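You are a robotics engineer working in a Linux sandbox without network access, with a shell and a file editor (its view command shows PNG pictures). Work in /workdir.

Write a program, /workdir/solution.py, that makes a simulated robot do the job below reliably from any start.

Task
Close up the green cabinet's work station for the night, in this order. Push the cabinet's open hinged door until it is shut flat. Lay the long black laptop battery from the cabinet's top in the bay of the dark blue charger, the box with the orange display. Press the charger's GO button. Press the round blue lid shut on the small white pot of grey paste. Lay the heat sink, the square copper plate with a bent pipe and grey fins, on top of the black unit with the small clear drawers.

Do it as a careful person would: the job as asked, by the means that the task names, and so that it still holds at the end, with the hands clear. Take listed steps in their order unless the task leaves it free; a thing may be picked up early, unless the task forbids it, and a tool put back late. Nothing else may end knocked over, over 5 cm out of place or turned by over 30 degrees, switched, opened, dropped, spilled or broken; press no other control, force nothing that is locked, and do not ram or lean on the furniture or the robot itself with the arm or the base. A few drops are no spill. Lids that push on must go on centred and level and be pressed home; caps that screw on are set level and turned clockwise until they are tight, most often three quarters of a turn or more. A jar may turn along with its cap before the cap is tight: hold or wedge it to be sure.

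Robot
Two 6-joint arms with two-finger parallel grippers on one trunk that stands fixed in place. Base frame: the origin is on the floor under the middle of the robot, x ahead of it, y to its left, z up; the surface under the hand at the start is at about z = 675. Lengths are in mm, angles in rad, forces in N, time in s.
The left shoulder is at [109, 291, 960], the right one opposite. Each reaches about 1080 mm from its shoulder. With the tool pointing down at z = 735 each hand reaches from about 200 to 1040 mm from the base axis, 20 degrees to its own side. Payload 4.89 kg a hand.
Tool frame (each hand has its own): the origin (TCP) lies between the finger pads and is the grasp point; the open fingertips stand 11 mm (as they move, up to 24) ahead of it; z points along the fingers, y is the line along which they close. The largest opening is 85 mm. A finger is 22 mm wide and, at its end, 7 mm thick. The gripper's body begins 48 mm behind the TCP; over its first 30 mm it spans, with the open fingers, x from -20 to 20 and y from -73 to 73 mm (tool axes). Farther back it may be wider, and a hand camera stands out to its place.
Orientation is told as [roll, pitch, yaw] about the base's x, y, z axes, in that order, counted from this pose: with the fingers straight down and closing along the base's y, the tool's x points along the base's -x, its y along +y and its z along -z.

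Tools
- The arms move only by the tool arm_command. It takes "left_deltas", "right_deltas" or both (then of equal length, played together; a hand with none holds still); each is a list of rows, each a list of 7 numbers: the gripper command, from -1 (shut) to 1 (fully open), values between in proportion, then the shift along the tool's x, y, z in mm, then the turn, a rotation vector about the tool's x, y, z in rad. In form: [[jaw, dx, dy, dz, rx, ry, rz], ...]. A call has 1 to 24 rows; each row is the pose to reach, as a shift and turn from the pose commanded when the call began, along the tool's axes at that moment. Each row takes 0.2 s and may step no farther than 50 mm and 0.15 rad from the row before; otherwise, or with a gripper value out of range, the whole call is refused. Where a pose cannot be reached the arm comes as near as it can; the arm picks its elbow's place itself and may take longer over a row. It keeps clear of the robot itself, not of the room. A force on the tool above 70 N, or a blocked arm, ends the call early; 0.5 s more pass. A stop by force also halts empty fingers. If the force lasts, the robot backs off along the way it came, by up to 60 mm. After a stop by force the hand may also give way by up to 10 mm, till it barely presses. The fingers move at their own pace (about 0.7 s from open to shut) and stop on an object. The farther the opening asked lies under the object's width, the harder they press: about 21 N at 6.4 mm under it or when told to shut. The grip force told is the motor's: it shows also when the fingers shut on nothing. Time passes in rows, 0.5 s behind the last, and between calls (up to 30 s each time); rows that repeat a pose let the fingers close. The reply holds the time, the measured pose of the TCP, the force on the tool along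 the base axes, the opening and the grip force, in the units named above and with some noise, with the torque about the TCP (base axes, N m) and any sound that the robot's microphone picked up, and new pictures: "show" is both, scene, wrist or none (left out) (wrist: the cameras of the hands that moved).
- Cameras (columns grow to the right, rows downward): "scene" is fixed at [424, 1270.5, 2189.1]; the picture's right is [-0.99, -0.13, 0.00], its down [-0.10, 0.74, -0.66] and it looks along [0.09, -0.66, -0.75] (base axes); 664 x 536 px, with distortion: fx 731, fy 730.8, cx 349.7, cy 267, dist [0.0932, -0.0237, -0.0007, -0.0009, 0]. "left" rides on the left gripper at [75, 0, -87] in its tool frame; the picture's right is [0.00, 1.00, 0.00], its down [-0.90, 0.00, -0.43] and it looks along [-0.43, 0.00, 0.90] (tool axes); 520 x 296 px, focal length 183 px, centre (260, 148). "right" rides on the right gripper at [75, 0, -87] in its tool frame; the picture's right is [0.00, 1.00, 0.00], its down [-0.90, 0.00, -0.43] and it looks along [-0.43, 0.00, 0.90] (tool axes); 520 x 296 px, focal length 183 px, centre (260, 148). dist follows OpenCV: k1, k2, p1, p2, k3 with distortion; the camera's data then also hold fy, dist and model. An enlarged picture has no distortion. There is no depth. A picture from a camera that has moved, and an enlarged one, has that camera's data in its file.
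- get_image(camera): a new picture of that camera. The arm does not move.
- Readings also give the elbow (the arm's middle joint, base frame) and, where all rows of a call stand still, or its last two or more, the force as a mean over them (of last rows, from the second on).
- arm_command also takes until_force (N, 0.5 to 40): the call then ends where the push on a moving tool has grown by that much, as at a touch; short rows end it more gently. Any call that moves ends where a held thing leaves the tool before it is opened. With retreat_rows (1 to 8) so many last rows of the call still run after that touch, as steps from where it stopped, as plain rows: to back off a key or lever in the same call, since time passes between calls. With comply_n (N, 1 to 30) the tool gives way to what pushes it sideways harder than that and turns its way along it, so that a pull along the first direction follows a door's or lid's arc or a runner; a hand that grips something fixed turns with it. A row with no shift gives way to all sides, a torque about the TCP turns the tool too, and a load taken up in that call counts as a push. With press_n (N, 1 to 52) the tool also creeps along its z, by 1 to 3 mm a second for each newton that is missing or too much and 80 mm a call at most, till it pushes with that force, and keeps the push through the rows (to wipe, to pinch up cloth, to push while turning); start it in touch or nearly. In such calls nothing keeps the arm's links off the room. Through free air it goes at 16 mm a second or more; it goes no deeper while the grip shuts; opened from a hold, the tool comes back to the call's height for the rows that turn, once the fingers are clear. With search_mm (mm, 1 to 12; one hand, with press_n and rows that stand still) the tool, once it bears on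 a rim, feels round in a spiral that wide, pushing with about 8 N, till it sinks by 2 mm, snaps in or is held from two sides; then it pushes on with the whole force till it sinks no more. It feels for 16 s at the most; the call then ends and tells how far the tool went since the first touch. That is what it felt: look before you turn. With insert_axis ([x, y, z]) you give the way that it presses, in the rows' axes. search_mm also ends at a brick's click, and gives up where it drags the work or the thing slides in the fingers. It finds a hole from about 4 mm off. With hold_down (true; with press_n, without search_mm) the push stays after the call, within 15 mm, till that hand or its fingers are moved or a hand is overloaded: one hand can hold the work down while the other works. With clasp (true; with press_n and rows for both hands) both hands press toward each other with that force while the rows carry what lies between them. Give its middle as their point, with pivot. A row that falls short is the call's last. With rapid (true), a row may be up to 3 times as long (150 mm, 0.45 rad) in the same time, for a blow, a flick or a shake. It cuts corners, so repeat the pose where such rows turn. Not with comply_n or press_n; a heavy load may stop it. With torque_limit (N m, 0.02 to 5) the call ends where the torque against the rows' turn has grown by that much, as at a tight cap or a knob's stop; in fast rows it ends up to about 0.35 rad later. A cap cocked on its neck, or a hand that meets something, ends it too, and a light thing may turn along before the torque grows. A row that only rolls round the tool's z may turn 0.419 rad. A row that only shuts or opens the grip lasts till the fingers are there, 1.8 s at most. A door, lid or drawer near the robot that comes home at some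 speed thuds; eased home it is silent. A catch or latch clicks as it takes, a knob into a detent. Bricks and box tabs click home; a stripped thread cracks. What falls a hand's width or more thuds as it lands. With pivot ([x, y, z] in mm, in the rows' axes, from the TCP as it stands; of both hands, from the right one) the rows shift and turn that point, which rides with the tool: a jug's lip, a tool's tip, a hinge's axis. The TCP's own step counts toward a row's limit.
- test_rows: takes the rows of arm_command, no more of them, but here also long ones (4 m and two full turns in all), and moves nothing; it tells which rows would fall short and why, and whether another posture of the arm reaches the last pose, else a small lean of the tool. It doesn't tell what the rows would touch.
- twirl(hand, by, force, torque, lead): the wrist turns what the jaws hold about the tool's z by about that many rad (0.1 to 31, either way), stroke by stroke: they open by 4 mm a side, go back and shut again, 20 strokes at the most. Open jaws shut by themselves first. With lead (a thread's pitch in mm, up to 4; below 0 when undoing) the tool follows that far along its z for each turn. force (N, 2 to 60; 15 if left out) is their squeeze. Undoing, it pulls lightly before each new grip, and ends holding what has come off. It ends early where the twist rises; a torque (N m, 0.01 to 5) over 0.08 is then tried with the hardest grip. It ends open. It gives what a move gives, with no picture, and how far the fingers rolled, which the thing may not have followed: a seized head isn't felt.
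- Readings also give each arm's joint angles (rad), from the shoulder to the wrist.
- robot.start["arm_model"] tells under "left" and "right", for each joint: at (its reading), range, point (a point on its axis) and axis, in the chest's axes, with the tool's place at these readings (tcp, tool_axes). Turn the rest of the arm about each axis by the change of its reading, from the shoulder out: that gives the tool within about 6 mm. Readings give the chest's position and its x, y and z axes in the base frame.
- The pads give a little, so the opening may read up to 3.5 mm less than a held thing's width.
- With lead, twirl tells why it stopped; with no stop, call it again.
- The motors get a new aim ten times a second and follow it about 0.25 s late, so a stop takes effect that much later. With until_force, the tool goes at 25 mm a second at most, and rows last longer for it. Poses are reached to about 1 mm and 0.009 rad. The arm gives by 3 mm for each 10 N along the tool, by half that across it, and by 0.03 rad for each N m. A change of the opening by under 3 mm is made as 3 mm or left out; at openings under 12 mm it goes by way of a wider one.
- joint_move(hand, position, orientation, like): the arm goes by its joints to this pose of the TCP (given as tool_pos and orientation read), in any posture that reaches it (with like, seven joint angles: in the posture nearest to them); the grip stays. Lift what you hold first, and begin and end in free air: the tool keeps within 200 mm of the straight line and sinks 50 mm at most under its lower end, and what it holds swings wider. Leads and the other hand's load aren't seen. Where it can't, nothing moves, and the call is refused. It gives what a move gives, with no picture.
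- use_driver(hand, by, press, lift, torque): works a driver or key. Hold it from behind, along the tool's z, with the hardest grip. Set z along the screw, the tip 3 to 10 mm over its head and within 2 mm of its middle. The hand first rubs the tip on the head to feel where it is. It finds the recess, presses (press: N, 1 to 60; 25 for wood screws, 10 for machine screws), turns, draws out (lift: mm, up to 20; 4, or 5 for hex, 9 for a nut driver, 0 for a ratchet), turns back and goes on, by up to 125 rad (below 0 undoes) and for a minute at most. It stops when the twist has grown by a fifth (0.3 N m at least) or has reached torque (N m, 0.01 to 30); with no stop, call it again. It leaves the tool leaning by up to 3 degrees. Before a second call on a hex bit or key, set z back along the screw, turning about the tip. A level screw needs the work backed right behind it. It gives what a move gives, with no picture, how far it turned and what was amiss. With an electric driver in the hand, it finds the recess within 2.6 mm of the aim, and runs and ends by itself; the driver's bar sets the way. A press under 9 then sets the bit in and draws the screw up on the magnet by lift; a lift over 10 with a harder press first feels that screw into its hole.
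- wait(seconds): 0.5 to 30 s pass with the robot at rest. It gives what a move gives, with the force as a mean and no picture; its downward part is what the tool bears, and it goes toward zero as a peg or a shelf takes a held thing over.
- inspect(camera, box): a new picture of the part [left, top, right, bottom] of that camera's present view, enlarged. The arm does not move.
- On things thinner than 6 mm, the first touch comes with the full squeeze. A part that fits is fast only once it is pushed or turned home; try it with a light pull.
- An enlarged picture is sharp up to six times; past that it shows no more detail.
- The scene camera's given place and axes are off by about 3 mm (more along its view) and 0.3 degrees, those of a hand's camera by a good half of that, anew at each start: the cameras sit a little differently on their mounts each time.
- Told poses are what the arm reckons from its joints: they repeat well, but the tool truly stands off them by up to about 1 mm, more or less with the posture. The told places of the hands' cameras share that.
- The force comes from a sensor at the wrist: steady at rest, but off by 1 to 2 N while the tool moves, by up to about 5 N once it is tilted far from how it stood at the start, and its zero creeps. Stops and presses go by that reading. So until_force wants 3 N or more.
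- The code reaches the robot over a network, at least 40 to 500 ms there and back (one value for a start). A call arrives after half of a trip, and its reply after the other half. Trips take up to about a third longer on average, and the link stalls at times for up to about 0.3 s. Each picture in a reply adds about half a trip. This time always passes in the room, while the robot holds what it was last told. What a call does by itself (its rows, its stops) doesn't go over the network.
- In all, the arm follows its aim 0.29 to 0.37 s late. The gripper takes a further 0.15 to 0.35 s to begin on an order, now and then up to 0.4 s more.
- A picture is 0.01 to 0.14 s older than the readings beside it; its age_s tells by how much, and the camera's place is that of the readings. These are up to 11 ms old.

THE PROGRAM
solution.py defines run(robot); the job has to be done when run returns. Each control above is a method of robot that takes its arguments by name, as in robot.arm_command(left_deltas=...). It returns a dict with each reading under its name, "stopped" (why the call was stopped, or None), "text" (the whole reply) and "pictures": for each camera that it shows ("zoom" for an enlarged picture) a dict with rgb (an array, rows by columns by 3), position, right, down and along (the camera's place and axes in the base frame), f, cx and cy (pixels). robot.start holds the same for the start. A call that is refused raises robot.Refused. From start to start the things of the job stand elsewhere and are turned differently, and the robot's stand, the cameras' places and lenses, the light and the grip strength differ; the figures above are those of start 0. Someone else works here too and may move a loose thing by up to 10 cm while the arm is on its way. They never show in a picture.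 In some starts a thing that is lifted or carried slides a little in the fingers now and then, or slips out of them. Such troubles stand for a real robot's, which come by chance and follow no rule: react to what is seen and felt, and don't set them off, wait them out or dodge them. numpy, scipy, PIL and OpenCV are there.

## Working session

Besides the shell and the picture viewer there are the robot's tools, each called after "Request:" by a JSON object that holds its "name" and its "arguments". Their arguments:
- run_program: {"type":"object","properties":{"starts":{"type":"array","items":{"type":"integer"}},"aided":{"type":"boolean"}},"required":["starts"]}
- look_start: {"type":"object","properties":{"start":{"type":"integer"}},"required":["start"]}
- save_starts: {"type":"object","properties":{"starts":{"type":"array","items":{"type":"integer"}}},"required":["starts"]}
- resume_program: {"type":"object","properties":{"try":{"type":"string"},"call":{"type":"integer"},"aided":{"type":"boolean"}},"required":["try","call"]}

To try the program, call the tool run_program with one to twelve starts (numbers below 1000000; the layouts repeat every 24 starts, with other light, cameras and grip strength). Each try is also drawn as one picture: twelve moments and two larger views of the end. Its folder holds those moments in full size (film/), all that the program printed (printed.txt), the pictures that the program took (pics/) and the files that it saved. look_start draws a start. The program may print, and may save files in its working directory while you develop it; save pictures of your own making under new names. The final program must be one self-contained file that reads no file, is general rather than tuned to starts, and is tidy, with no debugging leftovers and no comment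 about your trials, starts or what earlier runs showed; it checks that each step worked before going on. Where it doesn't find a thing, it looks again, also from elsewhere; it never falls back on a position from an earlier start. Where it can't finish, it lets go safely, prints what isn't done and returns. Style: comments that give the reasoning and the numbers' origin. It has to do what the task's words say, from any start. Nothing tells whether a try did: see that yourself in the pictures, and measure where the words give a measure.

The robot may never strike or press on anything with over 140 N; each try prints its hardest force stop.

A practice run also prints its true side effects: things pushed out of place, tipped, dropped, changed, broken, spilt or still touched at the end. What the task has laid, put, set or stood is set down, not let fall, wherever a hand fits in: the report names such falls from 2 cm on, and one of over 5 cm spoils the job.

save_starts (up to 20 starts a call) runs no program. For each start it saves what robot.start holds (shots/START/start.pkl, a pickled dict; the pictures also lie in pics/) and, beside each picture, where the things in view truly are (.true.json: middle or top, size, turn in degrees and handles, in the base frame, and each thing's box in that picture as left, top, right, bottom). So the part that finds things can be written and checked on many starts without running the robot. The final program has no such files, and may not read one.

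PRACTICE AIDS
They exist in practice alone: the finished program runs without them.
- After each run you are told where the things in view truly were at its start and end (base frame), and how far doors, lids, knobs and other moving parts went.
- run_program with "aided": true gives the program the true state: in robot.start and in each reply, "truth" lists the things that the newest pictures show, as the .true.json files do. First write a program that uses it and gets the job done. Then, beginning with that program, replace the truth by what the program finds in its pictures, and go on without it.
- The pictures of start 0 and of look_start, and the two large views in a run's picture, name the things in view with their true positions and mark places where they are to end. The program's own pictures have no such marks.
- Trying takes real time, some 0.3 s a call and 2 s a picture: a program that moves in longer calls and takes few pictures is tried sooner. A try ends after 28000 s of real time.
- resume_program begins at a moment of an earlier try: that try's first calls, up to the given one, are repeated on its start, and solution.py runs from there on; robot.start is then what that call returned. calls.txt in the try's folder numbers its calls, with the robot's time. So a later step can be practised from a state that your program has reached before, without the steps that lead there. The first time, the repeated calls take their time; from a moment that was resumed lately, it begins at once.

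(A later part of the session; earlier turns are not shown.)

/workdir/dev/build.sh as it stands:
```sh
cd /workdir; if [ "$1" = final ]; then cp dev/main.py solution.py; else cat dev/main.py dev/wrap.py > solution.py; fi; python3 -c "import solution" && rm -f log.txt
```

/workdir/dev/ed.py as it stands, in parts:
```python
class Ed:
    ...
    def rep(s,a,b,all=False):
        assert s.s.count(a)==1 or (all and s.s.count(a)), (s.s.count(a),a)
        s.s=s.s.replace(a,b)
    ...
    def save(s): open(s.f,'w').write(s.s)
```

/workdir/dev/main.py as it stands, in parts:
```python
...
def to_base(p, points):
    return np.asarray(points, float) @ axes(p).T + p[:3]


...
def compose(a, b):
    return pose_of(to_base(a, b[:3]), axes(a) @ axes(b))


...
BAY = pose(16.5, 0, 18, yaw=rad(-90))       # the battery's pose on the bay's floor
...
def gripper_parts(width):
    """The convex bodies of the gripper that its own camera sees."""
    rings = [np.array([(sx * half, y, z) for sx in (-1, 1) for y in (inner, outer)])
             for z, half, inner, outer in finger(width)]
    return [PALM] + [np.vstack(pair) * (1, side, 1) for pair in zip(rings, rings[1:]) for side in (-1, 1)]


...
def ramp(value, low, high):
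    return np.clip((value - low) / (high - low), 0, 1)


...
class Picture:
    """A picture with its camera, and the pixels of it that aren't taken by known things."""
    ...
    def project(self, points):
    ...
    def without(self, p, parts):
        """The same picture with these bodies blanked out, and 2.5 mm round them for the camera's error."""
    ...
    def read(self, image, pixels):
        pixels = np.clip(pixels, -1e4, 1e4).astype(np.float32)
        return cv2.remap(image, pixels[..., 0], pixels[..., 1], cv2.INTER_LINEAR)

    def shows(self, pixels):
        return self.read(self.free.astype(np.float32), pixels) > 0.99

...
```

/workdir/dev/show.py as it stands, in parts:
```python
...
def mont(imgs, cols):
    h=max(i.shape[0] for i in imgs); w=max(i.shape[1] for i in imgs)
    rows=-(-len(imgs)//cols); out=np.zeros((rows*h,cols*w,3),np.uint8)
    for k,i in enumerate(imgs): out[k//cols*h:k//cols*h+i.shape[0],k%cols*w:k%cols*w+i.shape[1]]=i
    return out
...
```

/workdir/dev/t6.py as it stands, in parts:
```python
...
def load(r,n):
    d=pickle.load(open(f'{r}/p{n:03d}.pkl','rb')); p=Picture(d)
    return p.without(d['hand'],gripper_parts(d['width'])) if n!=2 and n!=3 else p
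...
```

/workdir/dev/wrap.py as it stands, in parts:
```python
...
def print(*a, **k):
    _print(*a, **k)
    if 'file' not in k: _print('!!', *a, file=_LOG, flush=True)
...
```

```bash
cd /workdir && sed -n 880,1260p dev/main.py; cat dev/wrap.py; cat dev/show.py dev/cols.py dev/lg.sh dev/ed.py
```

```text
        hand.move(above, backed(above, 60))
        self.at[thing] = way[-1]

    def pull(self, hold, way):
        """Draw the load along the way by its end, raised just enough to ride over the cord, and let go."""
        hand = self.left
        poses = [compose(p, hold.pose) for p in way]
        hand.move(*(p + pose(z=9) for p in poses))
        hand.feel(poses[-1], 4)
        self.release()

    def close_on(self, thing, grasp):
        hand = self.left
        goal = compose(self.at[thing], grasp.pose)
        hand.opening = grasp.opening
        hand.move(backed(goal, 80), backed(goal, 30))
        if hand.feel(goal, 5) and hand.pose[2] > goal[2] + 4:
            raise Trouble(f"the fingers met something beside the {thing.name}")
        hand.grip(0)
        # The pads give by up to 3.5 mm.
        if not grasp.width - 4 < hand.width < grasp.width + 3.5:
            hand.grip(grasp.opening)
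            raise Trouble(f"the fingers didn't close on the {thing.name}")
        self.origin = hand.pose
        held = compose(inverse(hand.pose), self.at.pop(thing))
        held[1] -= to_base(held, grasp.pose[:3])[1]         # the fingers centre what they take
        hand.load, hand.spread = (thing, held), hand.width

    def lift(self):
        """Raise the load, after drawing it out from under the drawers' handles if it reaches there."""
        hand, unit = self.left, self.at[UNIT]
        thing, held = hand.load
        x, y, _ = to_local(unit, to_base(compose(hand.pose, held), thing.points)).T
        under = x[np.abs(y) < HANDLES[:, 1].max() + 8].max(initial=-math.inf) - HANDLES[:, 0].min() + 10
        if under > 0:
            self.origin = self.origin - pose(*axes(unit)[:, 0] * under)
            hand.move(hand.aim + pose(z=5), self.origin + pose(z=5), step=8)
        # The heaviest load weighs 3 N.
        if hand.move(self.origin + pose(z=28), step=7, until_force=7):
            raise Trouble(f"the {thing.name} catches on something")
        if thing is not SINK:
            self.measure_load(hand.look())

    def measure_load(self, picture):
        """Find how the load lies in the fingers now; it can slide along them and swing between them."""
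        hand = self.left
        thing, held = hand.load
        guesses = [compose(hand.pose, compose(pose(pitch=rad(swing)), held)) for swing in (0, 8, -8)]
        found = fit(thing, [picture], guesses, 8, slack=(4, 0.02, 0.06))
        if found is None or axes(found)[2, 2] < math.cos(rad(15)):
            raise Trouble(f"the {thing.name} lies askew in the fingers")
        hand.load = thing, compose(inverse(hand.pose), found)
        return found

    def take(self, thing, grasps, goals, onto, ends=(), holds=()):
        """Pick the thing up in a way that also lets it be put at one of the goals.

        Where the gripper has no room for that, the thing is first pulled by one of its ends or dragged.
        """
        hand, room = self.left, self.room
        grasps = [g for g in grasps if room.placing(hand, thing, inverse(g.pose), g.width, goals, onto)]
        chosen = None
        for _ in range(12):
            grasp, way = self.best_grasp(thing, grasps, chosen), None
            if grasp is None:
                by_cost = sorted(ends, key=lambda end: end.cost - 3 * (end is chosen))
                grasp, way = room.pull_plan(hand, thing, grasps, by_cost) or (None, None)
            if grasp is None:
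                plan = room.drag_plan(hand, thing, [*grasps, *ends], holds)
                if plan is None:
                    raise Trouble(f"the {thing.name} can't be reached where it lies")
                self.drag(thing, *plan)
                self.locate(thing)
                continue
            chosen = grasp
            hover = backed(compose(self.at[thing], grasp.pose), 80)
            off = np.abs(compose(inverse(hover), hand.pose))
            if off[:3].max() > 12 or off[3:].max() > 0.15:
                # The last look is from just above it: someone may have moved it meanwhile.
                self.travel(hover, grasp.opening)
                if not self.measure(thing):
                    raise Trouble(f"the {thing.name} isn't where it was")
                continue
            self.close_on(thing, grasp)
            if way is None:
                return self.lift()
            self.pull(grasp, way)
            self.locate(thing)
        raise Trouble(f"no grasp on the {thing.name}")

    def carry(self, goals, onto):
        """Bring the load to the place from which its goal is looked at, as low as the way allows."""
        hand = self.left
        thing, held = hand.load
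        width, load, hand.load = hand.width, hand.load, None
        plan = self.room.placing(hand, thing, held, width, goals, onto)
        hand.load = load
        if plan is None:
            raise Trouble(f"no room to put the {thing.name} down")
        goal, standoff = plan
        self.travel(standoff)
        return goal

    def align(self, goal, onto):
        """Measure load and support in one picture, and give the goal anew.

        That way the camera's own error drops out, and a slide in the fingers is made up for.
        """
        hand = self.left
        thing, held = hand.load
        near = np.vstack([to_base(compose(hand.pose, held), thing.points), to_base(self.at[onto], onto.points)])
        picture = hand.look(near[to_local(hand.pose, near)[:, 0] < 25])
        # Each is blanked out while the other is measured, or their edges would be mixed up.
        load = self.measure_load(picture.without(self.at[onto], onto.parts))
        support = fit(onto, [picture.without(load, thing.parts)], [self.at[onto]], 8, slack=(2, 0.003, 0.003))
        if support is None:
            raise Trouble(f"the {onto.name} isn't where it was")
        self.at[onto] = support
        return compose(support, goal.pose)

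    def release(self):
        hand = self.left
        thing, held = hand.load
        p, hand.load = compose(hand.pose, held), None
        self.at[thing] = pose(*p[:2], self.room.footing(thing, p), yaw=p[5])
        hand.grip(min(hand.width + 12, OPEN))
        hand.move(hand.pose + pose(z=45))

    def touch(self, point, force, depth):
        """Feel straight down for a surface with the shut fingertips. Gives its height, or NaN."""
        hand = self.left
        spots = (pinch(point, self.at[CABINET][5] + rad(heading), rad(lean), 0) for lean in (0, 15, 30)
                 for heading in sorted(range(-90, 91, 30), key=lambda h: abs(rad(h) - hand.pose[5])))
        spot = next((p for p in spots if self.room.is_free(hand, [p + pose(z=18), p + pose(z=45)], 0)), None)
        if spot is None:
            raise Trouble("no room for the fingertips")
        self.travel(spot + pose(z=45), 0)
        hand.move(spot + pose(z=18))
        touched = hand.feel(spot - pose(z=depth), force)
        return point[2] + hand.pose[2] - spot[2] if touched else math.nan

    def set_back(self, to_origin):
        hand = self.left
        if to_origin and np.linalg.norm((hand.pose - self.origin)[:2]) > 10:
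            # It may hang lower than is known, so it goes back higher than it came.
            hand.move(hand.pose + pose(z=30))
            self.travel(self.origin + pose(z=70))
        # At 8 N a load that has swung in the fingers is pushed level again.
        hand.feel(hand.pose + pose(z=self.origin[2] - hand.pose[2] - 12), 8)
        self.release()

    def recover(self):
        """Set a load down where it came from, or failing that where the hand is, and get the fingers clear."""
        hand = self.left
        for attempt in range(6):
            try:
                if hand.load:
                    self.set_back(attempt < 2)
                for p in (backed(hand.pose, 50), hand.pose + pose(z=50)):
                    if self.room.is_free(hand, [p], hand.width):
                        hand.move(p)
                        break
                return
            except Trouble as trouble:
                print(trouble)

    # -------- the steps

    def shut_door(self):
        cabinet, hand = self.at[CABINET], self.right
        angle = door_angle(self.door_view(), cabinet)
        # The left arm would have to fold too tightly here. The fingertips push 25 mm under the door's
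        # top and 50 mm short of its handle, and lean so that nothing else meets the cabinet's edge.
        push = pinch((-11, -285, -27), 0, rad(15), 0)
        way = [compose(door_pose(cabinet, a), push) for a in np.linspace(angle + rad(6), -rad(3), 12)]
        if any(hand.links(p)[2] < MARGIN for p in way):
            raise Trouble("the door is out of reach")
        self.travel(self.left.pose + pose(170, 120, 20))
        rest = pose(400, -330, 1100)    # before its own shoulder, out of the left arm's way
        hand.opening = 0
        hand.move(way[0] + pose(y=-150, z=300), way[0] + pose(z=130), way[0])
        try:
            # The catch takes at a few newtons; 12 N is home without leaning on the cabinet.
            home = hand.move(*way[1:], step=10, until_force=12)
        finally:
            back = hand.pose - pose(*axes(cabinet)[:, 0] * 60)
            hand.move(back, back + pose(z=200), rest)
        if not home or door_angle(self.door_view(), cabinet) > 0:
            raise Trouble("the door still stands open")

    def slide(self, shift):
        """Move the battery along the bay, just off what it rests on, till its low end meets the wall."""
        hand = self.left
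        hand.move(hand.pose + pose(z=1))
        hand.feel(hand.aim + pose(*shift), 3)

    def leave_in_bay(self):
        """Let the battery go, and nudge it to both sides so that an edge which is left on the rim drops in."""
        hand = self.left
        hand.load = None
        hand.grip(BATTERY_WIDTH + 8)
        middle = hand.aim + pose(z=0.5)
        for side in (7, -7, 0):
            hand.move(compose(middle, pose(y=side)), step=3)
        hand.move(middle + pose(z=45))
        self.at[BATTERY] = compose(self.at[CHARGER], BAY) + pose(z=BAY_DEPTH)

    def lower_battery(self):
        """The bay is only 4 mm longer and wider than the battery, so the end in view goes in first, 12 mm short."""
        hand = self.left
        # From 60 mm toward the camera's side, the ends of battery and charger are seen apart.
        goals = [Goal(BAY, (-60, 0, BAY_DEPTH + 14))]
        self.take(BATTERY, BATTERY_GRASPS, goals, CHARGER, BATTERY_ENDS, BATTERY_HOLDS)
        bay = self.align(self.carry(goals, CHARGER), CHARGER)
        near = -math.copysign(1, math.cos(hand.load[1][5]))
        end = pose(near * BATTERY.corners[:, 0].max())
        for aside in (0, 3, -3, 6, -6):
            # Dipped by 8 degrees, the end gets to the bay's floor before the fingertips meet the rim.
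            aim = compose(bay, end + pose(-12 * near, aside, -2, pitch=rad(8) * near))
            dipped = hand.bringing(compose(aim, inverse(end)))
            above = dipped + pose(z=BAY_DEPTH + 11)
            hand.move(above)
            hand.feel(dipped, 4)
            if to_base(hand.pose, to_base(hand.load[1], end[:3]))[2] < bay[2] + BAY_DEPTH / 2:
                self.slide(axes(bay)[:, 0] * near * 21)
                low = to_base(hand.pose, to_base(hand.load[1], end[:3]))
                hand.feel(hand.bringing(compose(pose(*low, yaw=bay[5]), inverse(end))), 4)
                return self.leave_in_bay()
            hand.move(above)
        raise Trouble("the battery doesn't go into the bay")

    def settle_battery(self, bay, heights):
        """Bring a battery that lies part way in onto the bay's middle line, and slide it toward its lower end."""
        hand = self.left
        grasp = pinch(to_base(bay, (0, 0, BAY_DEPTH + 1.5)), bay[5], 0, BATTERY_WIDTH)
        self.travel(grasp + pose(z=50), OPEN)
        hand.move(grasp + pose(z=20))
        hand.feel(grasp, 4)
        hand.grip(0)
        off = to_local(bay, self.at[BATTERY][:3])[0]
        # With an end on the rim, the touches differ by 9 mm; with none on the floor, the picture has to tell.
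        low_end = np.sign(heights[1] - heights[0]) if np.ptp(heights) > 4 else -np.sign(off)
        self.slide(axes(bay)[:, 0] * low_end * (abs(off) + 5 * (np.ptp(heights) > 4)))
        self.leave_in_bay()

    def seat_battery(self):
        hand = self.left
        self.survey([CHARGER, BATTERY], [POT, LID, SINK])
        for _ in range(4):
            self.locate(CHARGER)
            if self.at[BATTERY][2] == TOP or not self.measure(BATTERY, self.picture):
                self.locate(BATTERY)
            bay = compose(self.at[CHARGER], BAY)
            off = compose(inverse(bay), self.at[BATTERY])
            if abs(off[0]) > 20 or abs(off[1]) > 12 or abs(math.sin(off[5])) > 0.08:
                self.lower_battery()
                continue
            # With an end or a side on the rim, it stands at least 6 mm too high at one of these spots.
            heights = []
            for x in (80, -80):
                top = np.array([*to_base(bay, (x, 0, 0))[:2], TOP + BAY[2] + BATTERY.height])
                heights.append(self.touch(top, 5, 5) - top[2])
                hand.move(hand.pose + pose(z=35))
            if np.abs(heights).max() < 3.2:
                self.at[BATTERY] = bay
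                return
            if np.isnan(heights).any():
                raise Trouble("the battery isn't in the bay")
            self.settle_battery(bay, heights)
        raise Trouble("the battery doesn't lie flat in the bay")

    def press_go(self):
        hand = self.left
        if self.failures:
            self.survey([CHARGER])
            self.locate(CHARGER)
        # The button's 2 mm of travel take about 10 N.
        self.touch(to_base(self.at[CHARGER], BUTTON), 11 + self.failures, 12)
        clicked = hand.heard("click")
        hand.move(hand.pose + pose(z=40))
        if not clicked:
            raise Trouble("the GO button didn't click")

    def set_lid(self):
        hand = self.left
        # Seen from 48 mm beyond the pot, the lid doesn't hide it.
        goals = [Goal(pose(z=LID_SHUT - LID.height, yaw=rad(turn)), (48, 0, height)) for height in (17, 32)
                 for turn in sorted(range(-180, 180, 30), key=abs)]
        self.take(LID, LID_GRASPS, goals, POT)
        seated = self.align(self.carry(goals, POT), POT)
        seated = hand.bringing(seated)
        hand.move(seated + pose(z=17), seated + pose(z=11))
        hand.feel(seated, 4)
        # It snaps on at about 10 N, and would slide in the fingers from 18 N on.
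        hand.press(14)
        self.release()

    def press_lid(self):
        """Press on the lid's middle. Tells whether it is home: loose on the rim it stands 7 mm higher."""
        hand = self.left
        height = self.touch((*self.at[LID][:2], TOP + LID_SHUT), 4, 5)
        if math.isnan(height):
            raise Trouble("the lid isn't on the pot")
        touched = hand.pose[2]
        hand.press(25)
        height += hand.pose[2] - touched
        hand.move(hand.pose + pose(z=40))
        return height < TOP + LID_SHUT + 2

    def close_pot(self):
        self.survey([LID], [SINK])
        self.locate(LID)
        # A lid that lies on the pot hides it, so the pot is only looked for while it is open.
        if self.at[LID][2] != TOP + POT.height:
            self.survey([POT])
            self.locate(POT)
        elif self.press_lid():
            return
        self.set_lid()
        if not self.press_lid():
            raise Trouble("the lid doesn't sit down on the pot")

    def sink_is_shelved(self):
        """Look at the unit's top from the front, at the end where the heat sink goes."""
        unit = self.at[UNIT]
        x, y, _ = to_local(self.at[CABINET], to_base(unit, (-170, 110, 0)))
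        return search(SINK, [self.overview(x, y, 30)], unit, UNIT.corners[0, :2] * 2, TOP + UNIT.height) is not None

    def shelve_sink(self):
        hand = self.left
        if self.failures and self.sink_is_shelved():
            return
        self.survey([SINK])
        self.locate(SINK)
        # Turns at which it leaves the most room on the narrow top, at the end that the arm reaches best.
        goals = []
        for turn, end in itertools.product(range(0, 360, 15), (25, 60)):
            corners = to_base(pose(yaw=rad(turn)), SINK.corners)
            low, high = corners.min(0), corners.max(0)
            there = pose(-(low[0] + high[0]) / 2, UNIT.corners[:, 1].max() - end - high[1], UNIT.height, yaw=rad(turn))
            goals.append((high[0] - low[0] - end / 3, Goal(there, (0, 0, 25))))
        goals = [goal for _, goal in sorted(goals, key=lambda g: g[0])]
        self.take(SINK, SINK_GRASPS, goals, UNIT, holds=SINK_HOLDS)
        self.carry(goals, UNIT)
        if not hand.feel(hand.pose - pose(z=35), 4):
            raise Trouble("the unit's top wasn't under the heat sink")
        self.release()
        if not self.sink_is_shelved():
            raise Trouble("the heat sink doesn't lie on the unit")

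    def withdraw(self):
        self.overview(-195, 180, 0)


def run(robot):
    station = Station(robot)
    steps = [("find the cabinet", station.find_furniture), ("shut the door", station.shut_door),
             ("lay the battery in the charger", station.seat_battery), ("press GO", station.press_go),
             ("press the lid on the pot", station.close_pot), ("lay the heat sink on the unit", station.shelve_sink),
             ("withdraw", station.withdraw)]
    for k, (name, step) in enumerate(steps):
        for station.failures in range(12):
            try:
                step()
                break
            except Trouble as trouble:
                print(f"{name}: {trouble}")
                station.recover()
        else:
            print("Not done:", ", ".join(name for name, _ in steps[k:]))
            return
    print("All done.")


# ======== dev wrapper (not part of the final program)
import pickle as _pk, sys as _sys, time as _time, traceback as _tb, os as _os
_run = run
_LOG = open('log.txt', 'w')
def _f(p): return 'None' if p is None else '[' + ' '.join('%.1f' % v for v in np.r_[p[:3], np.degrees(p[3:])]) + ']'
def _log(*a): print(*a, file=_LOG, flush=True)
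class _Proxy:
    def __init__(s, r): s._r = r; s.start = r.start; s.Refused = r.Refused; s.n = 0; s.truth = {}
    def __getattr__(s, k):
        fn = getattr(s._r, k)
        def call(**kw):
            r = fn(**kw); s.n += 1
            fr = _sys._getframe(1); names = []
            while fr and fr.f_code.co_name not in ('run', '_run'):
                names.append(fr.f_code.co_name); fr = fr.f_back
            who = '>'.join(n for n in names[::-1] if n not in ('send', 'w', '<listcomp>'))
            h = 'right' if 'right_deltas' in kw else 'left'
            if k == 'arm_command':
                extra = [l for l in r['text'].split('\n') if not l.startswith(('stopped', 'left_', 'right_', 'chest', 'time', 'left joints', 'right joints', 'stops so'))]
                _log(s.n, '%.1f' % r['time'], who, len(kw[h + '_deltas']), _f(np.r_[r[h + '_tool_pos'], r[h + '_orientation']]), 'F', r[h + '_contact_force'], 'w', r[h + '_width'], r[h + '_gripper_force'], ('TOUCH' if 'as was asked' in r['stopped'] else r['stopped']) if r['stopped'] else '', *extra)
            else:
                _log(s.n, who, k, kw)
                for t in r.get('truth') or []: s.truth[t['name']] = t
                if r.get('pictures'):
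                    d = dict(list(r['pictures'].values())[0]); d['truth'] = r.get('truth')
                    hand = getattr(_Proxy, 'station').left; d['hand'] = hand.pose; d['width'] = hand.width; d['load'] = hand.load and (hand.load[0].name, hand.load[1])
                    d['at'] = {t.name: p for t, p in _Proxy.station.at.items()}
                    _pk.dump(d, open('p%03d.pkl' % s.n, 'wb'))
            return r
        return call
_NAMES = {'charger': 'battery charger', 'battery': 'high-capacity spare battery', 'pot': 'thermal paste pot', 'lid': 'paste pot lid', 'heat sink': 'copper heat sink'}
def _wrapv(fn):
    def w(thing, *a, **k):
        p = fn(thing, *a, **k)
        t = _Proxy.me.truth.get(_NAMES.get(thing.name)); e = ''
        if t and p is not None:
            mid = thing.middle if thing is not SINK else (28.5, 35, 5.5)
            e = 'err %s yaw %s tilt %s' % (np.round(to_base(p, mid) - t['centre'], 1), t.get('yaw'), t.get('tilt'))
        _log('     ', fn.__name__, thing.name, _f(p), e)
        return p
    return w
search, fit = _wrapv(search), _wrapv(fit)
_init = Station.__init__
def _i(self, robot): _Proxy.station = self; _init(self, robot)
Station.__init__ = _i
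_print = print
def print(*a, **k):
    _print(*a, **k)
    if 'file' not in k: _print('!!', *a, file=_LOG, flush=True)
def run(robot):
    _Proxy.me = _Proxy(robot); t = _time.process_time()
    _pk.dump(robot.start, open('start.pkl', 'wb'))
    _run(_Proxy.me)
    _log('cpu', _time.process_time() - t)
import sys, pickle, cv2, numpy as np
sys.path.insert(0,'/workdir/dev')
import main as M
def draw(d, things, scale=2):
    pic = M.Picture(d)
    img = cv2.resize(d['rgb'], None, fx=scale, fy=scale, interpolation=cv2.INTER_CUBIC).copy()
    for parts, p, col in things:
        for part in parts:
            pts = M.to_base(p, part)
            n=len(pts)//2
            def line(a,b):
                l = np.linspace(a,b,12)
                if (pic.depth(l)<10).any(): l=l[pic.depth(l)>10]
                if len(l)<2: return
                px = (pic.project(l)+0.5)*scale-0.5
                cv2.polylines(img,[(np.clip(px,-5000,5000)*16).astype(np.int32)],False,col,1,cv2.LINE_AA,shift=4)
            for k in range(n):
                line(pts[k],pts[(k+1)%n]); line(pts[n+k],pts[n+(k+1)%n])
                if n<6: line(pts[k],pts[n+k])
    return img
TH={t.name:t for t in (M.CABINET,M.UNIT,M.CHARGER,M.BATTERY,M.POT,M.LID,M.SINK)}
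def mont(imgs, cols):
    h=max(i.shape[0] for i in imgs); w=max(i.shape[1] for i in imgs)
    rows=-(-len(imgs)//cols); out=np.zeros((rows*h,cols*w,3),np.uint8)
    for k,i in enumerate(imgs): out[k//cols*h:k//cols*h+i.shape[0],k%cols*w:k%cols*w+i.shape[1]]=i
    return out
if __name__=='__main__':
    # show.py out cols scale files...   (draws what the program believed before the picture)
    out,cols,scale=sys.argv[1],int(sys.argv[2]),float(sys.argv[3])
    imgs=[]
    for f in sys.argv[4:]:
        plain=f.endswith('!'); f=f.rstrip('!')
        d=pickle.load(open(f,'rb'))
        th=[] if plain else [(TH[n].parts,p,(255,0,255)) for n,p in d.get('at',{}).items()]
        if d.get('load') and not plain: th.append((TH[d['load'][0]].parts,M.compose(d['hand'],d['load'][1]),(255,255,0)))
        s=scale*520/d['rgb'].shape[1]
        im=draw(d,th,s); cv2.putText(im,f.split('/')[-2][:12]+'/'+f.split('/')[-1],(4,14),0,0.45,(255,255,255),1); imgs.append(im)
    cv2.imwrite(out,mont(imgs,cols)[...,::-1])
import sys,pickle; sys.path.insert(0,'/workdir/dev')
from main import *
from show import mont
ims=[]
for f in sys.argv[3:]:
    d=pickle.load(open(f,'rb')); p=Picture(d)
    ims.append(cv2.resize(d['rgb'],(440,250)))
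    for c in sys.argv[2].split(','): ims.append(cv2.resize(np.dstack([(p.colour[c]*255).astype(np.uint8)]*3),(440,250)))
cv2.imwrite(sys.argv[1],mont(ims,1+len(sys.argv[2].split(',')))[...,::-1])
# lg.sh run from-pattern nlines
sed -n "/$2/,\$p" runs/$1/log.txt | head -${3:-40} | sed -E "s/(seat_battery|close_pot|shelve_sink)>//; s/\{'camera.*//; s/>move//; s/locate>measure>//" | cut -c1-${4:-150}
class Ed:
    def __init__(s, f='/workdir/dev/main.py'): s.f=f; s.s=open(f).read()
    def rep(s,a,b,all=False):
        assert s.s.count(a)==1 or (all and s.s.count(a)), (s.s.count(a),a)
        s.s=s.s.replace(a,b)
    def cut(s,a,b,new):
        i=s.s.index(a); j=s.s.index(b,i); s.s=s.s[:i]+new+s.s[j:]
    def save(s): open(s.f,'w').write(s.s)
```

```bash
cd /workdir && sh dev/build.sh final && ls runs/020_start65 runs/020_start67 runs/020_start68 runs/020_start69 runs/020_start62 | tr '\n' ' ' | cut -c1-1500; python3 dev/cols.py dev/m.png black,plain runs/020_start65/p052.pkl runs/020_start67/p051.pkl runs/020_start67/p053.pkl runs/020_start68/p049.pkl runs/020_start68/p056.pkl runs/020_start69/p052.pkl
```

```text
runs/020_start62: calls.txt film film.png log.txt p001.pkl p002.pkl p003.pkl p005.pkl p007.pkl p008.pkl p010.pkl p016.pkl p018.pkl p020.pkl p022.pkl p024.pkl p034.pkl p036.pkl p041.pkl p047.pkl p049.pkl p072.pkl p095.pkl p118.pkl p133.pkl p135.pkl p137.pkl p139.pkl p141.pkl p146.pkl p152.pkl p154.pkl p156.pkl p158.pkl p161.pkl p163.pkl p165.pkl p167.pkl p170.pkl p172.pkl p174.pkl p176.pkl p178.pkl p181.pkl p183.pkl p185.pkl p187.pkl p189.pkl p192.pkl p194.pkl p196.pkl p199.pkl p201.pkl p203.pkl p205.pkl p207.pkl p210.pkl p212.pkl p214.pkl p216.pkl p218.pkl p221.pkl p223.pkl p225.pkl p227.pkl p230.pkl p232.pkl p234.pkl p236.pkl p238.pkl p241.pkl p243.pkl p245.pkl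 p247.pkl p249.pkl p252.pkl p254.pkl p256.pkl p258.pkl pics printed.txt solution.py start.pkl  runs/020_start65: calls.txt film film.png log.txt p001.pkl p002.pkl p003.pkl p005.pkl p007.pkl p008.pkl p010.pkl p016.pkl p018.pkl p020.pkl p022.pkl p024.pkl p034.pkl p036.pkl p042.pkl p048.pkl p050.pkl p052.pkl p054.pkl p056.pkl p058.pkl p060.pkl p062.pkl p064.pkl p066.pkl p068.pkl p070.pkl p072.pkl p074.pkl p076.pkl p080.pkl p082.pkl p084.pkl p086.pkl p089.pkl p091.pkl p093.pkl p095.pkl p097.pkl p099.pkl p101.pkl p103.pkl p105.pkl p107.pkl p109.pkl p111.pkl p113.pkl p115.pkl p117.pkl p119.pkl p123.pkl p125.pkl p127.pkl p129.pkl p132.pkl p134.pkl p136.pkl p138.pkl p141.pkl p143.pkl p145.pkl p147.pkl p149.pkl p158.pkl p160.pkl p162.pkl p165.pkl p167.pkl p169.pkl p171.pkl p174.pkl p176.pkl p178.pkl p180.pkl p183.pkl p185.pkl p
```

View /workdir/dev/m.png

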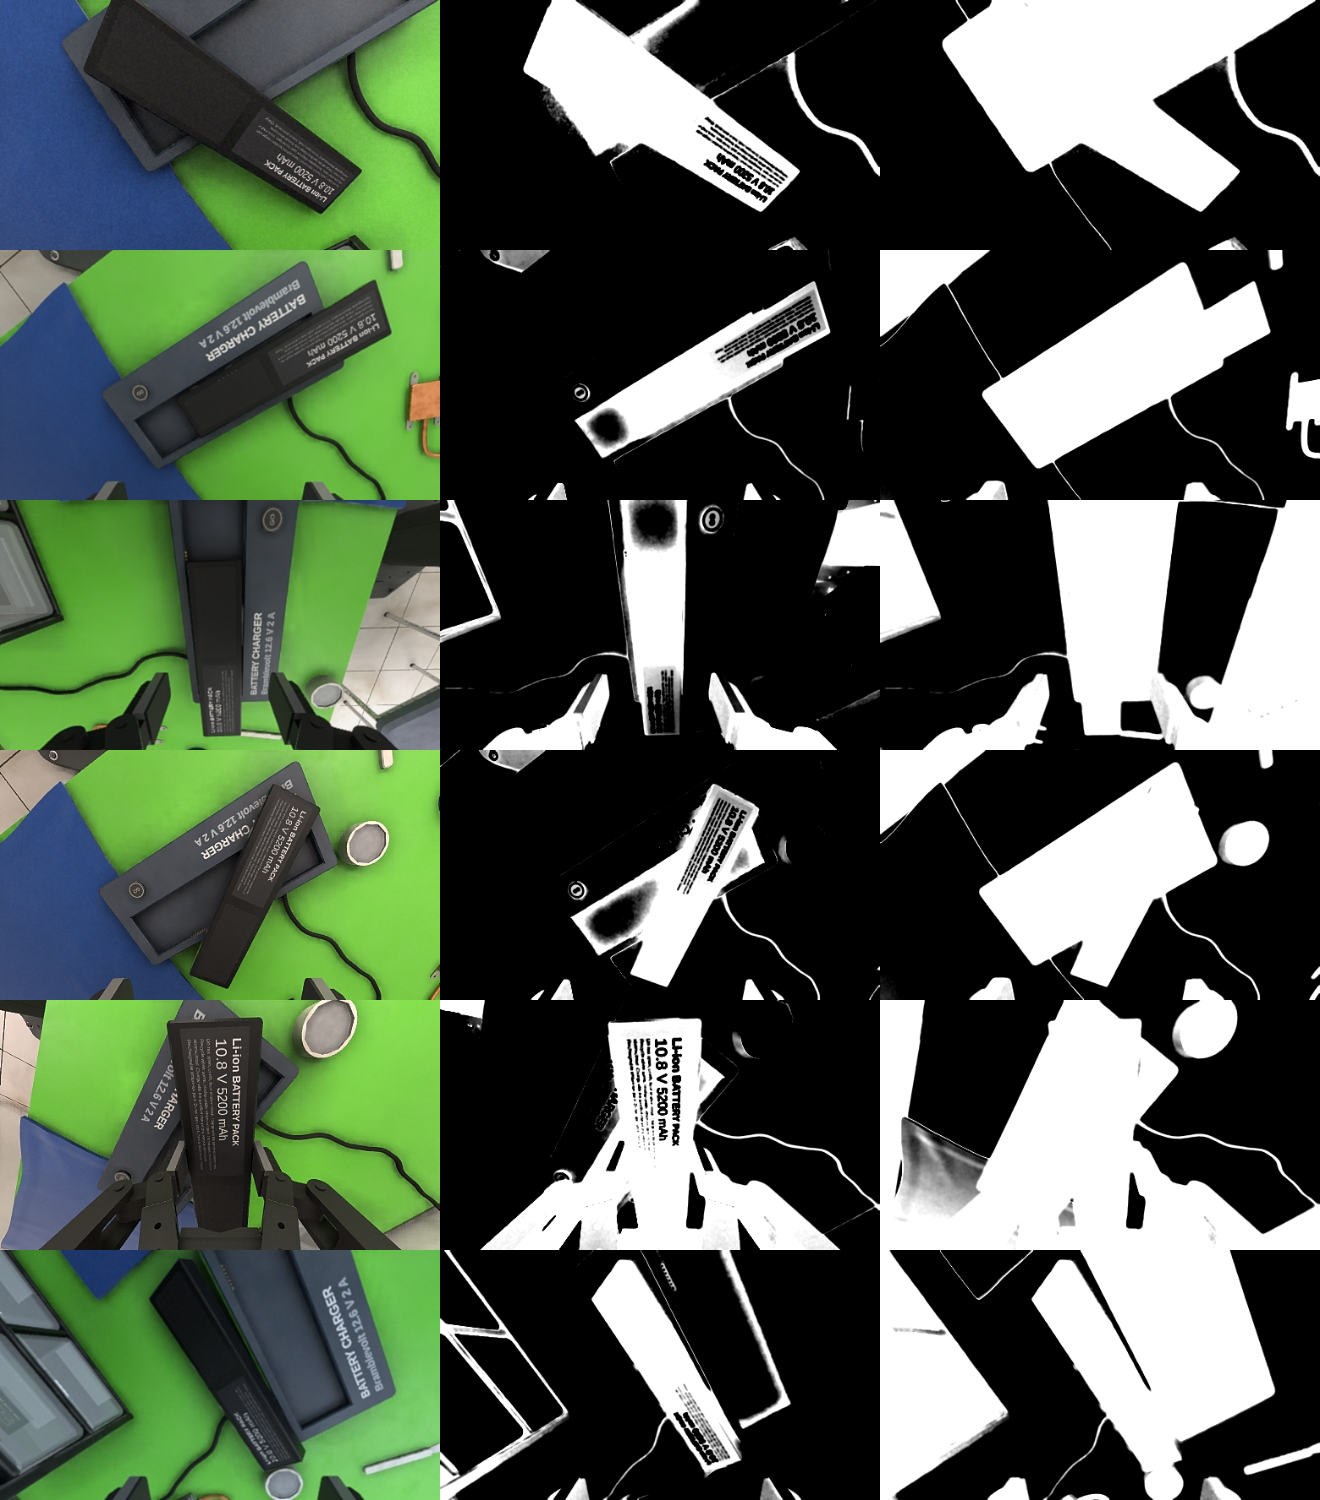

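```bash
cd /workdir && cat > dev/t13.py <<'E'
import sys,pickle,glob; sys.path.insert(0,'/workdir/dev')
from main import *
def tp(d,name):
    for t in d.get('truth') or []:
        if t['name']==name: return t
for run in sorted(glob.glob('runs/01[89]_*')+glob.glob('runs/020_*')):
    out=[]
    for f in sorted(glob.glob(run+'/p0*.pkl')):
        d=pickle.load(open(f,'rb'))
        if 'charger' not in d['at'] or 'battery' not in d['at']: continue
        p=Picture(d).without(d['hand'],gripper_parts(d['width']))
        def samp(P,xs,ys,z):
            g=to_base(P,[[(x,y,z) for x in xs] for y in ys]); px=p.project(g); s=p.shows(px)
            if s.sum()<50: return None
            v=p.read(p.rgb,px)[s]; return np.median(v,0)
        if not out:
            bay=compose(d['at']['charger'],BAY)
            a=samp(bay,range(-80,80,4),range(-15,15,2),0); b=samp(d['at']['charger'],range(-45,-20,2),range(-60,-10,2),30)
            e=samp(bay,range(-100,100,4),(-25,-24,24,25),0)
            if a is not None and b is not None: out=[a,e,b]
        elif len(out)==3:
            c=samp(d['at']['battery'],range(20,90,2),range(-15,15,2),19)
            if c is not None: out.append(c); break
    print(run[5:],*[('%3.0f %3.0f %3.0f (%.2f) |'%(*v,np.log((v[2]+3)/(v[0]+3))) if v is not None else '-') for v in out])
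E
python3 dev/t13.py
```

```text
018_start32  50  58  57 (0.11) |  38  44  43 (0.13) |  56  63  62 (0.10) |  55  55  54 (-0.02) |
018_start34  49  56  55 (0.12) |  33  37  36 (0.10) |  53  61  60 (0.12) |  29  30  28 (-0.04) |
018_start39  48  55  56 (0.14) |  33  38  37 (0.10) |  54  61  62 (0.14) |  49  47  46 (-0.05) |
018_start42  49  57  56 (0.11) |  35  40  38 (0.09) |  54  62  61 (0.11) |  62  63  60 (-0.03) |
018_start43  48  55  55 (0.13) |  34  38  38 (0.10) |  54  61  61 (0.13) |  54  55  50 (-0.06) |
018_start44  49  56  57 (0.14) |  33  36  37 (0.10) |  54  61  63 (0.14) |  48  47  48 (-0.01) |
019_start45  51  58  57 (0.12) |  34  39  38 (0.10) |  55  63  63 (0.12) |  56  55  52 (-0.06) |
019_start46  50  58  57 (0.12) |  37  43  43 (0.13) |  55  63  63 (0.12) |  41  42  38 (-0.08) |
019_start47  49  56  56 (0.12) |  34  38  37 (0.07) |  54  61  61 (0.11) |  56  55  55 (-0.02) |
019_start48  49  56  58 (0.15) |  35  40  42 (0.18) |  55  62  64 (0.14) |  55  56  53 (-0.04) |
019_start50  48  55  55 (0.13) |  33  38  38 (0.13) |  54  61  61 (0.12) |  57  58  54 (-0.05) |
019_start51  50  57  57 (0.12) |  34  38  38 (0.10) |  56  63  63 (0.12) |  54  56  50 (-0.08) |
019_start53  49  56  57 (0.13) |  39  46  47 (0.17) |  55  62  63 (0.13) |  59  60  55 (-0.06) |
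019_start54  49  56  57 (0.13) |  34  39  39 (0.12) |  55  62  63 (0.13) |  42  43  38 (-0.08) |
019_start55  50  57  56 (0.11) |  34  39  38 (0.10) |  55  63  62 (0.11) |  45  47  44 (-0.03) |
019_start58  49  56  55 (0.12) |  33  38  37 (0.10) |  54  62  61 (0.11) |  29  29  28 (-0.03) |
019_start60  50  57  57 (0.12) |  35  39  39 (0.09) |  55  62  62 (0.12) |  44  44  43 (-0.02) |
019_start61  49  56  58 (0.16) |  32  37  38 (0.14) |  55  62  65 (0.15) |  60  62  56 (-0.07) |
020_start62  50  57  57 (0.13) |  36  40  40 (0.10) |  56  63  64 (0.12) |  65  66  60 (-0.08) |
020_start63  48  55  55 (0.12) |  40  45  45 (0.12) |  54  61  62 (0.12) |  50  48  47 (-0.06) |
020_start64  50  57  57 (0.13) |  36  41  41 (0.14) |  56  63  64 (0.13) |  57  60  54 (-0.06) |
020_start65  50  57  57 (0.13) |  34  38  38 (0.10) |  56  62  64 (0.13) |  43  43  39 (-0.08) |
020_start66  49  57  55 (0.11) |  36  42  40 (0.12) |  55  63  61 (0.10) |  62  62  60 (-0.03) |
020_start67  49  56  56 (0.13) |  35  40  39 (0.11) |  53  61  61 (0.12) |  57  59  52 (-0.07) |
020_start68  50  57  56 (0.11) |  36  41  41 (0.12) |  55  63  62 (0.10) |  49  47  48 (-0.03) |
020_start69  50  57  58 (0.14) |  39  45  46 (0.16) |  55  62  64 (0.14) |  53  53  52 (-0.02) |
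```

```bash
cd /workdir && cat > dev/t14.py <<'E'
import sys,pickle; sys.path.insert(0,'/workdir/dev')
from main import *
from show import mont
ims=[]
for f in sys.argv[2:]:
    d=pickle.load(open(f,'rb')); p=Picture(d)
    ims.append(cv2.resize(d['rgb'],(440,250)))
    r,g,b=cv2.split(p.rgb); 
    sr,sg,sb=cv2.split(cv2.GaussianBlur(p.rgb,(0,0),1.5))
    plain=p.colour['plain']
    a=plain*(1-ramp((r+g+b)/3,55,75))*(1-ramp((sb-sr)/(sr+3),0.02,0.1))
    a2=plain*(1-ramp((r+g+b)/3,50,70))*(1-ramp((b-r)/(r+3),0.02,0.1))
    for c in (a,a2): ims.append(cv2.resize(np.dstack([(c*255).astype(np.uint8)]*3),(440,250)))
cv2.imwrite(sys.argv[1],mont(ims,3)[...,::-1])
E
python3 dev/t14.py dev/m.png runs/020_start65/p052.pkl runs/020_start67/p051.pkl runs/020_start67/p049.pkl runs/020_start68/p049.pkl runs/020_start69/p052.pkl; cat dev/t8.py
```

```text
# replay the searches and fits of survey / measure pictures against the truth
import sys,pickle,glob,os,re,importlib; sys.path.insert(0,'/workdir/dev')
import numpy as np
from multiprocessing import Pool
M=importlib.import_module(sys.argv[1])
N={'charger':'battery charger','battery':'high-capacity spare battery','pot':'thermal paste pot','lid':'paste pot lid','heat sink':'copper heat sink'}
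TH={t.name:t for t in (M.CABINET,M.UNIT,M.CHARGER,M.BATTERY,M.POT,M.LID,M.SINK)}
def jobs(r):
    L=open(r+'/log.txt').read().split('\n'); out=[]; cnt={}
    for k,l in enumerate(L):
        m=re.match(r'(\d+) (\S*look) ',l)
        if not m: continue
        names=[]
        for x in L[k+1:]:
            mm=re.match(r' +search (charger|battery|pot|lid|heat sink) ',x)
            if mm and mm.group(1) not in names: names.append(mm.group(1))
            if not x.startswith(' '): break
        kind='survey' if 'survey' in m.group(2) else 'measure'
        for n in names:
            cnt[kind,n]=cnt.get((kind,n),0)+1
            if cnt[kind,n]<=(2 if kind=='survey' else 6): out.append((f'{r}/p{int(m.group(1)):03d}.pkl',kind,n))
    return out
def one(j):
    f,kind,n=j; d=pickle.load(open(f,'rb')); th=TH[n]
    t={t['name']:t for t in d['truth'] or []}.get(N[n])
    if t is None: return None
    pic=M.Picture(d).without(d['hand'],M.gripper_parts(d['width']))
    st=object.__new__(M.Station); st.room=M.Room(); st.at=st.room.at; st.at.update({TH[k]:v for k,v in d['at'].items()})
    if kind=='survey': p=M.search(th,[pic.without(st.at[M.UNIT],M.UNIT.parts)],st.at[M.CABINET],(595,800))
    else:
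        if th not in st.at: return None
        p=st.at[th] if st.measure(th,pic) else None
    if p is None: return j,None
    return j,(M.to_base(p,th.middle if n!='heat sink' else (28.5,35,5.5))-t['centre'])[:2]
if __name__=='__main__':
    J=[j for r in sorted(sum((glob.glob('/workdir/runs/'+g) for g in sys.argv[2:]),[])) for j in jobs(r)]
    R=[r for r in Pool().map(one,J) if r]
    for kind in ('survey','measure'):
        for n in N:
            rr=[(j,e) for j,e in R if j[1:]==(kind,n)]; good=[np.hypot(*e) for j,e in rr if e is not None and np.hypot(*e)<(15 if kind=='survey' else 7)]
            print(kind,n,len(rr),'rms %.1f'%np.sqrt(np.mean(np.square(good))),'bad:',*['%s:%s'%(re.sub(r'.*runs/(\d+)_start(\d+)/p(\d+).pkl',r'\1_\2/\3',j[0]),None if e is None else '%.0f'%np.hypot(*e)) for j,e in rr if e is None or np.hypot(*e)>=(15 if kind=='survey' else 7)])
```

View /workdir/dev/m.png

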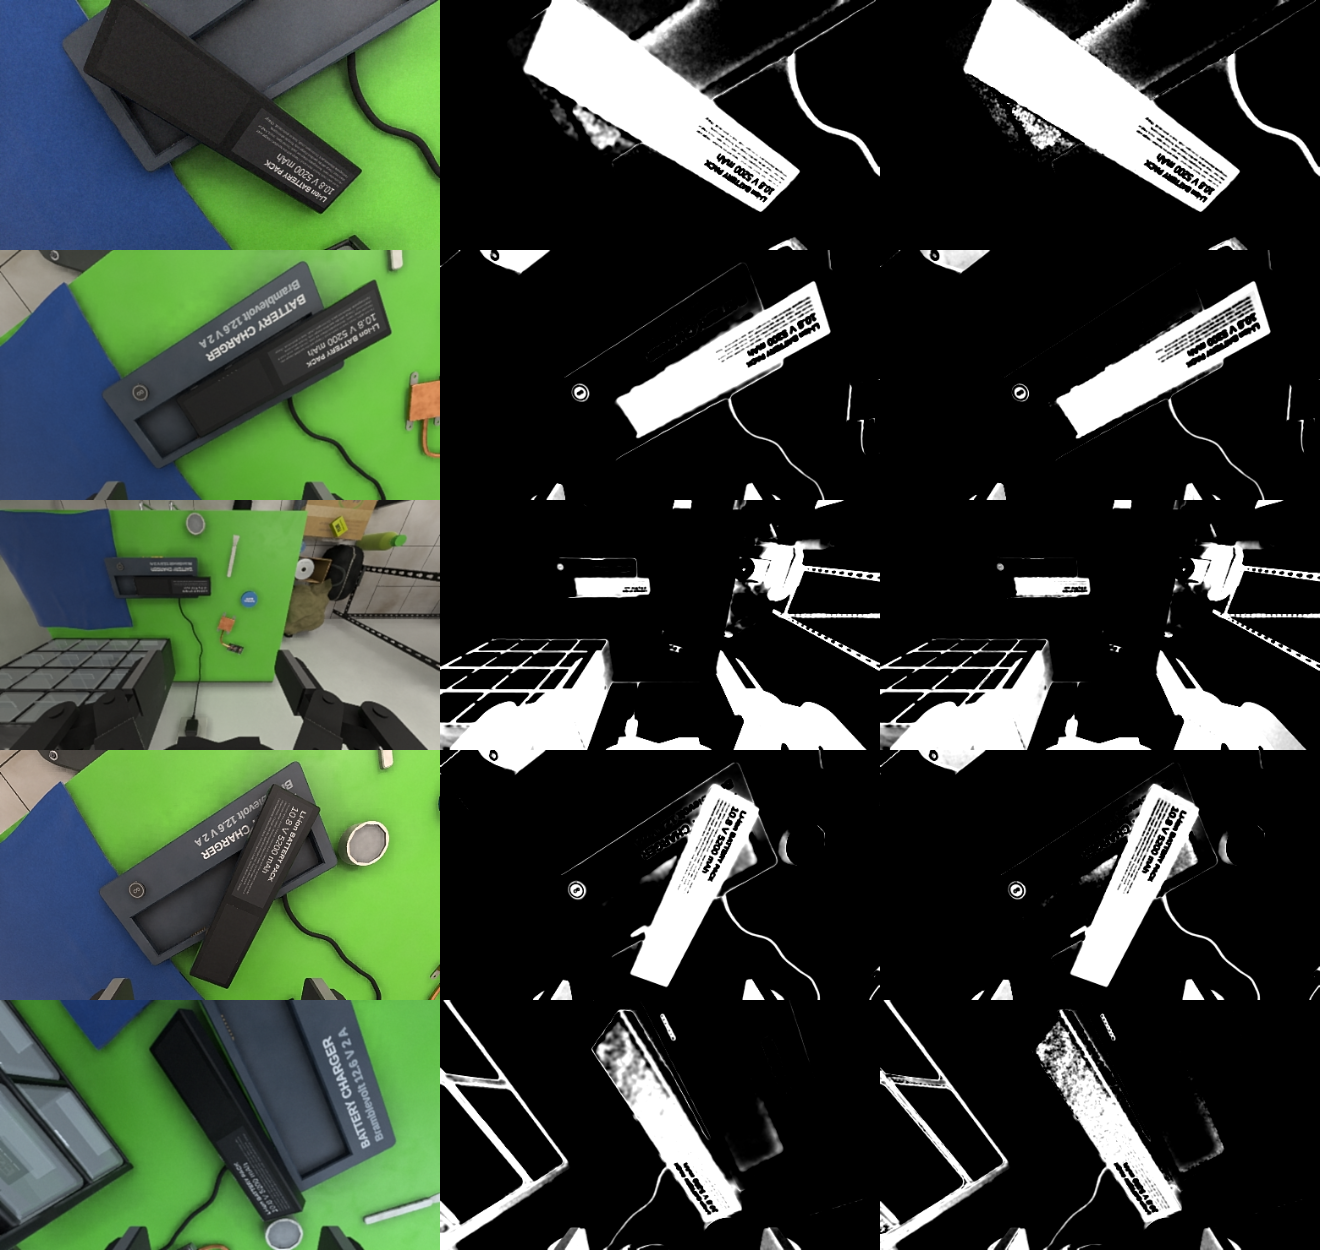

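```bash
cd /workdir && cp dev/main.py dev/main_v4.py && python3 dev/t8.py main '01[5689]*' '020*' | cut -c1-900 && python3 - <<'E'
import sys; sys.path.insert(0,'dev')
from ed import Ed
e=Ed()
e.rep('''            # The charger's bay is nearly as dark as the battery, but bluish.
            "black": plain * (1 - ramp((r + g + b) / 3 + 3 * np.maximum(b - r - 2, 0), 42, 62)),''',
'''            # The charger's bay is as dark as the battery, but has a tenth more blue than red.
            "black": plain * (1 - ramp((r + g + b) / 3 + 250 * np.maximum((b - r) / (r + 3), -0.04), 40, 60)),''')
e.save()
E
echo; python3 dev/t8.py main '01[5689]*' '020*' | grep battery | cut -c1-900
```

```text
survey charger 62 rms 3.4 bad:
survey battery 62 rms 4.4 bad: 015_38/102:22 020_62/047:40 020_65/048:17 020_66/036:40 020_67/049:66 020_68/047:29
survey pot 88 rms 3.5 bad:
survey lid 88 rms 3.3 bad:
survey heat sink 88 rms 3.6 bad:
measure charger 138 rms 2.7 bad:
measure battery 247 rms 3.0 bad: 015_25/020:None 015_28/020:None 015_28/065:None 015_29/020:None 015_30/020:None 015_32/020:None 015_33/020:None 015_34/060:None 015_35/020:None 015_37/020:None 015_38/020:None 018_34/063:9 018_42/044:8 020_62/049:20 020_62/072:19 020_65/052:9 020_65/054:22 020_66/038:19 020_66/061:14 020_66/084:8 020_66/107:8 020_67/051:17 020_67/053:65 020_69/052:None 020_69/054:None
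measure pot 46 rms 2.7 bad: 020_62/158:None 020_62/167:None 020_62/176:None 020_62/178:None 020_62/187:None
measure lid 89 rms 2.6 bad: 019_46/075:None 019_46/077:None
measure heat sink 107 rms 2.8 bad: 018_32/117:None 018_34/145:None 018_39/116:None 018_42/126:None 018_43/119:None 018_44/104:None 019_46/123:None 019_47/120:None 019_48/115:None 019_50/135:None 019_51/118:None 019_53/121:None 019_54/134:None 019_55/114:None 019_58/116:None 019_60/125:None 019_61/119:None 020_63/177:None 020_66/250:None

survey battery 62 rms 5.2 bad: 020_62/047:30 020_66/036:17
measure battery 247 rms 3.1 bad: 015_25/020:None 015_28/020:None 015_28/065:None 015_29/020:None 015_30/020:None 015_32/020:None 015_33/020:None 015_34/060:None 015_35/020:None 015_37/020:None 015_38/020:None 018_34/063:9 018_42/044:8 020_65/052:8 020_65/054:20 020_66/084:9 020_66/107:8 020_67/051:17 020_67/053:13 020_69/052:None 020_69/054:None
```

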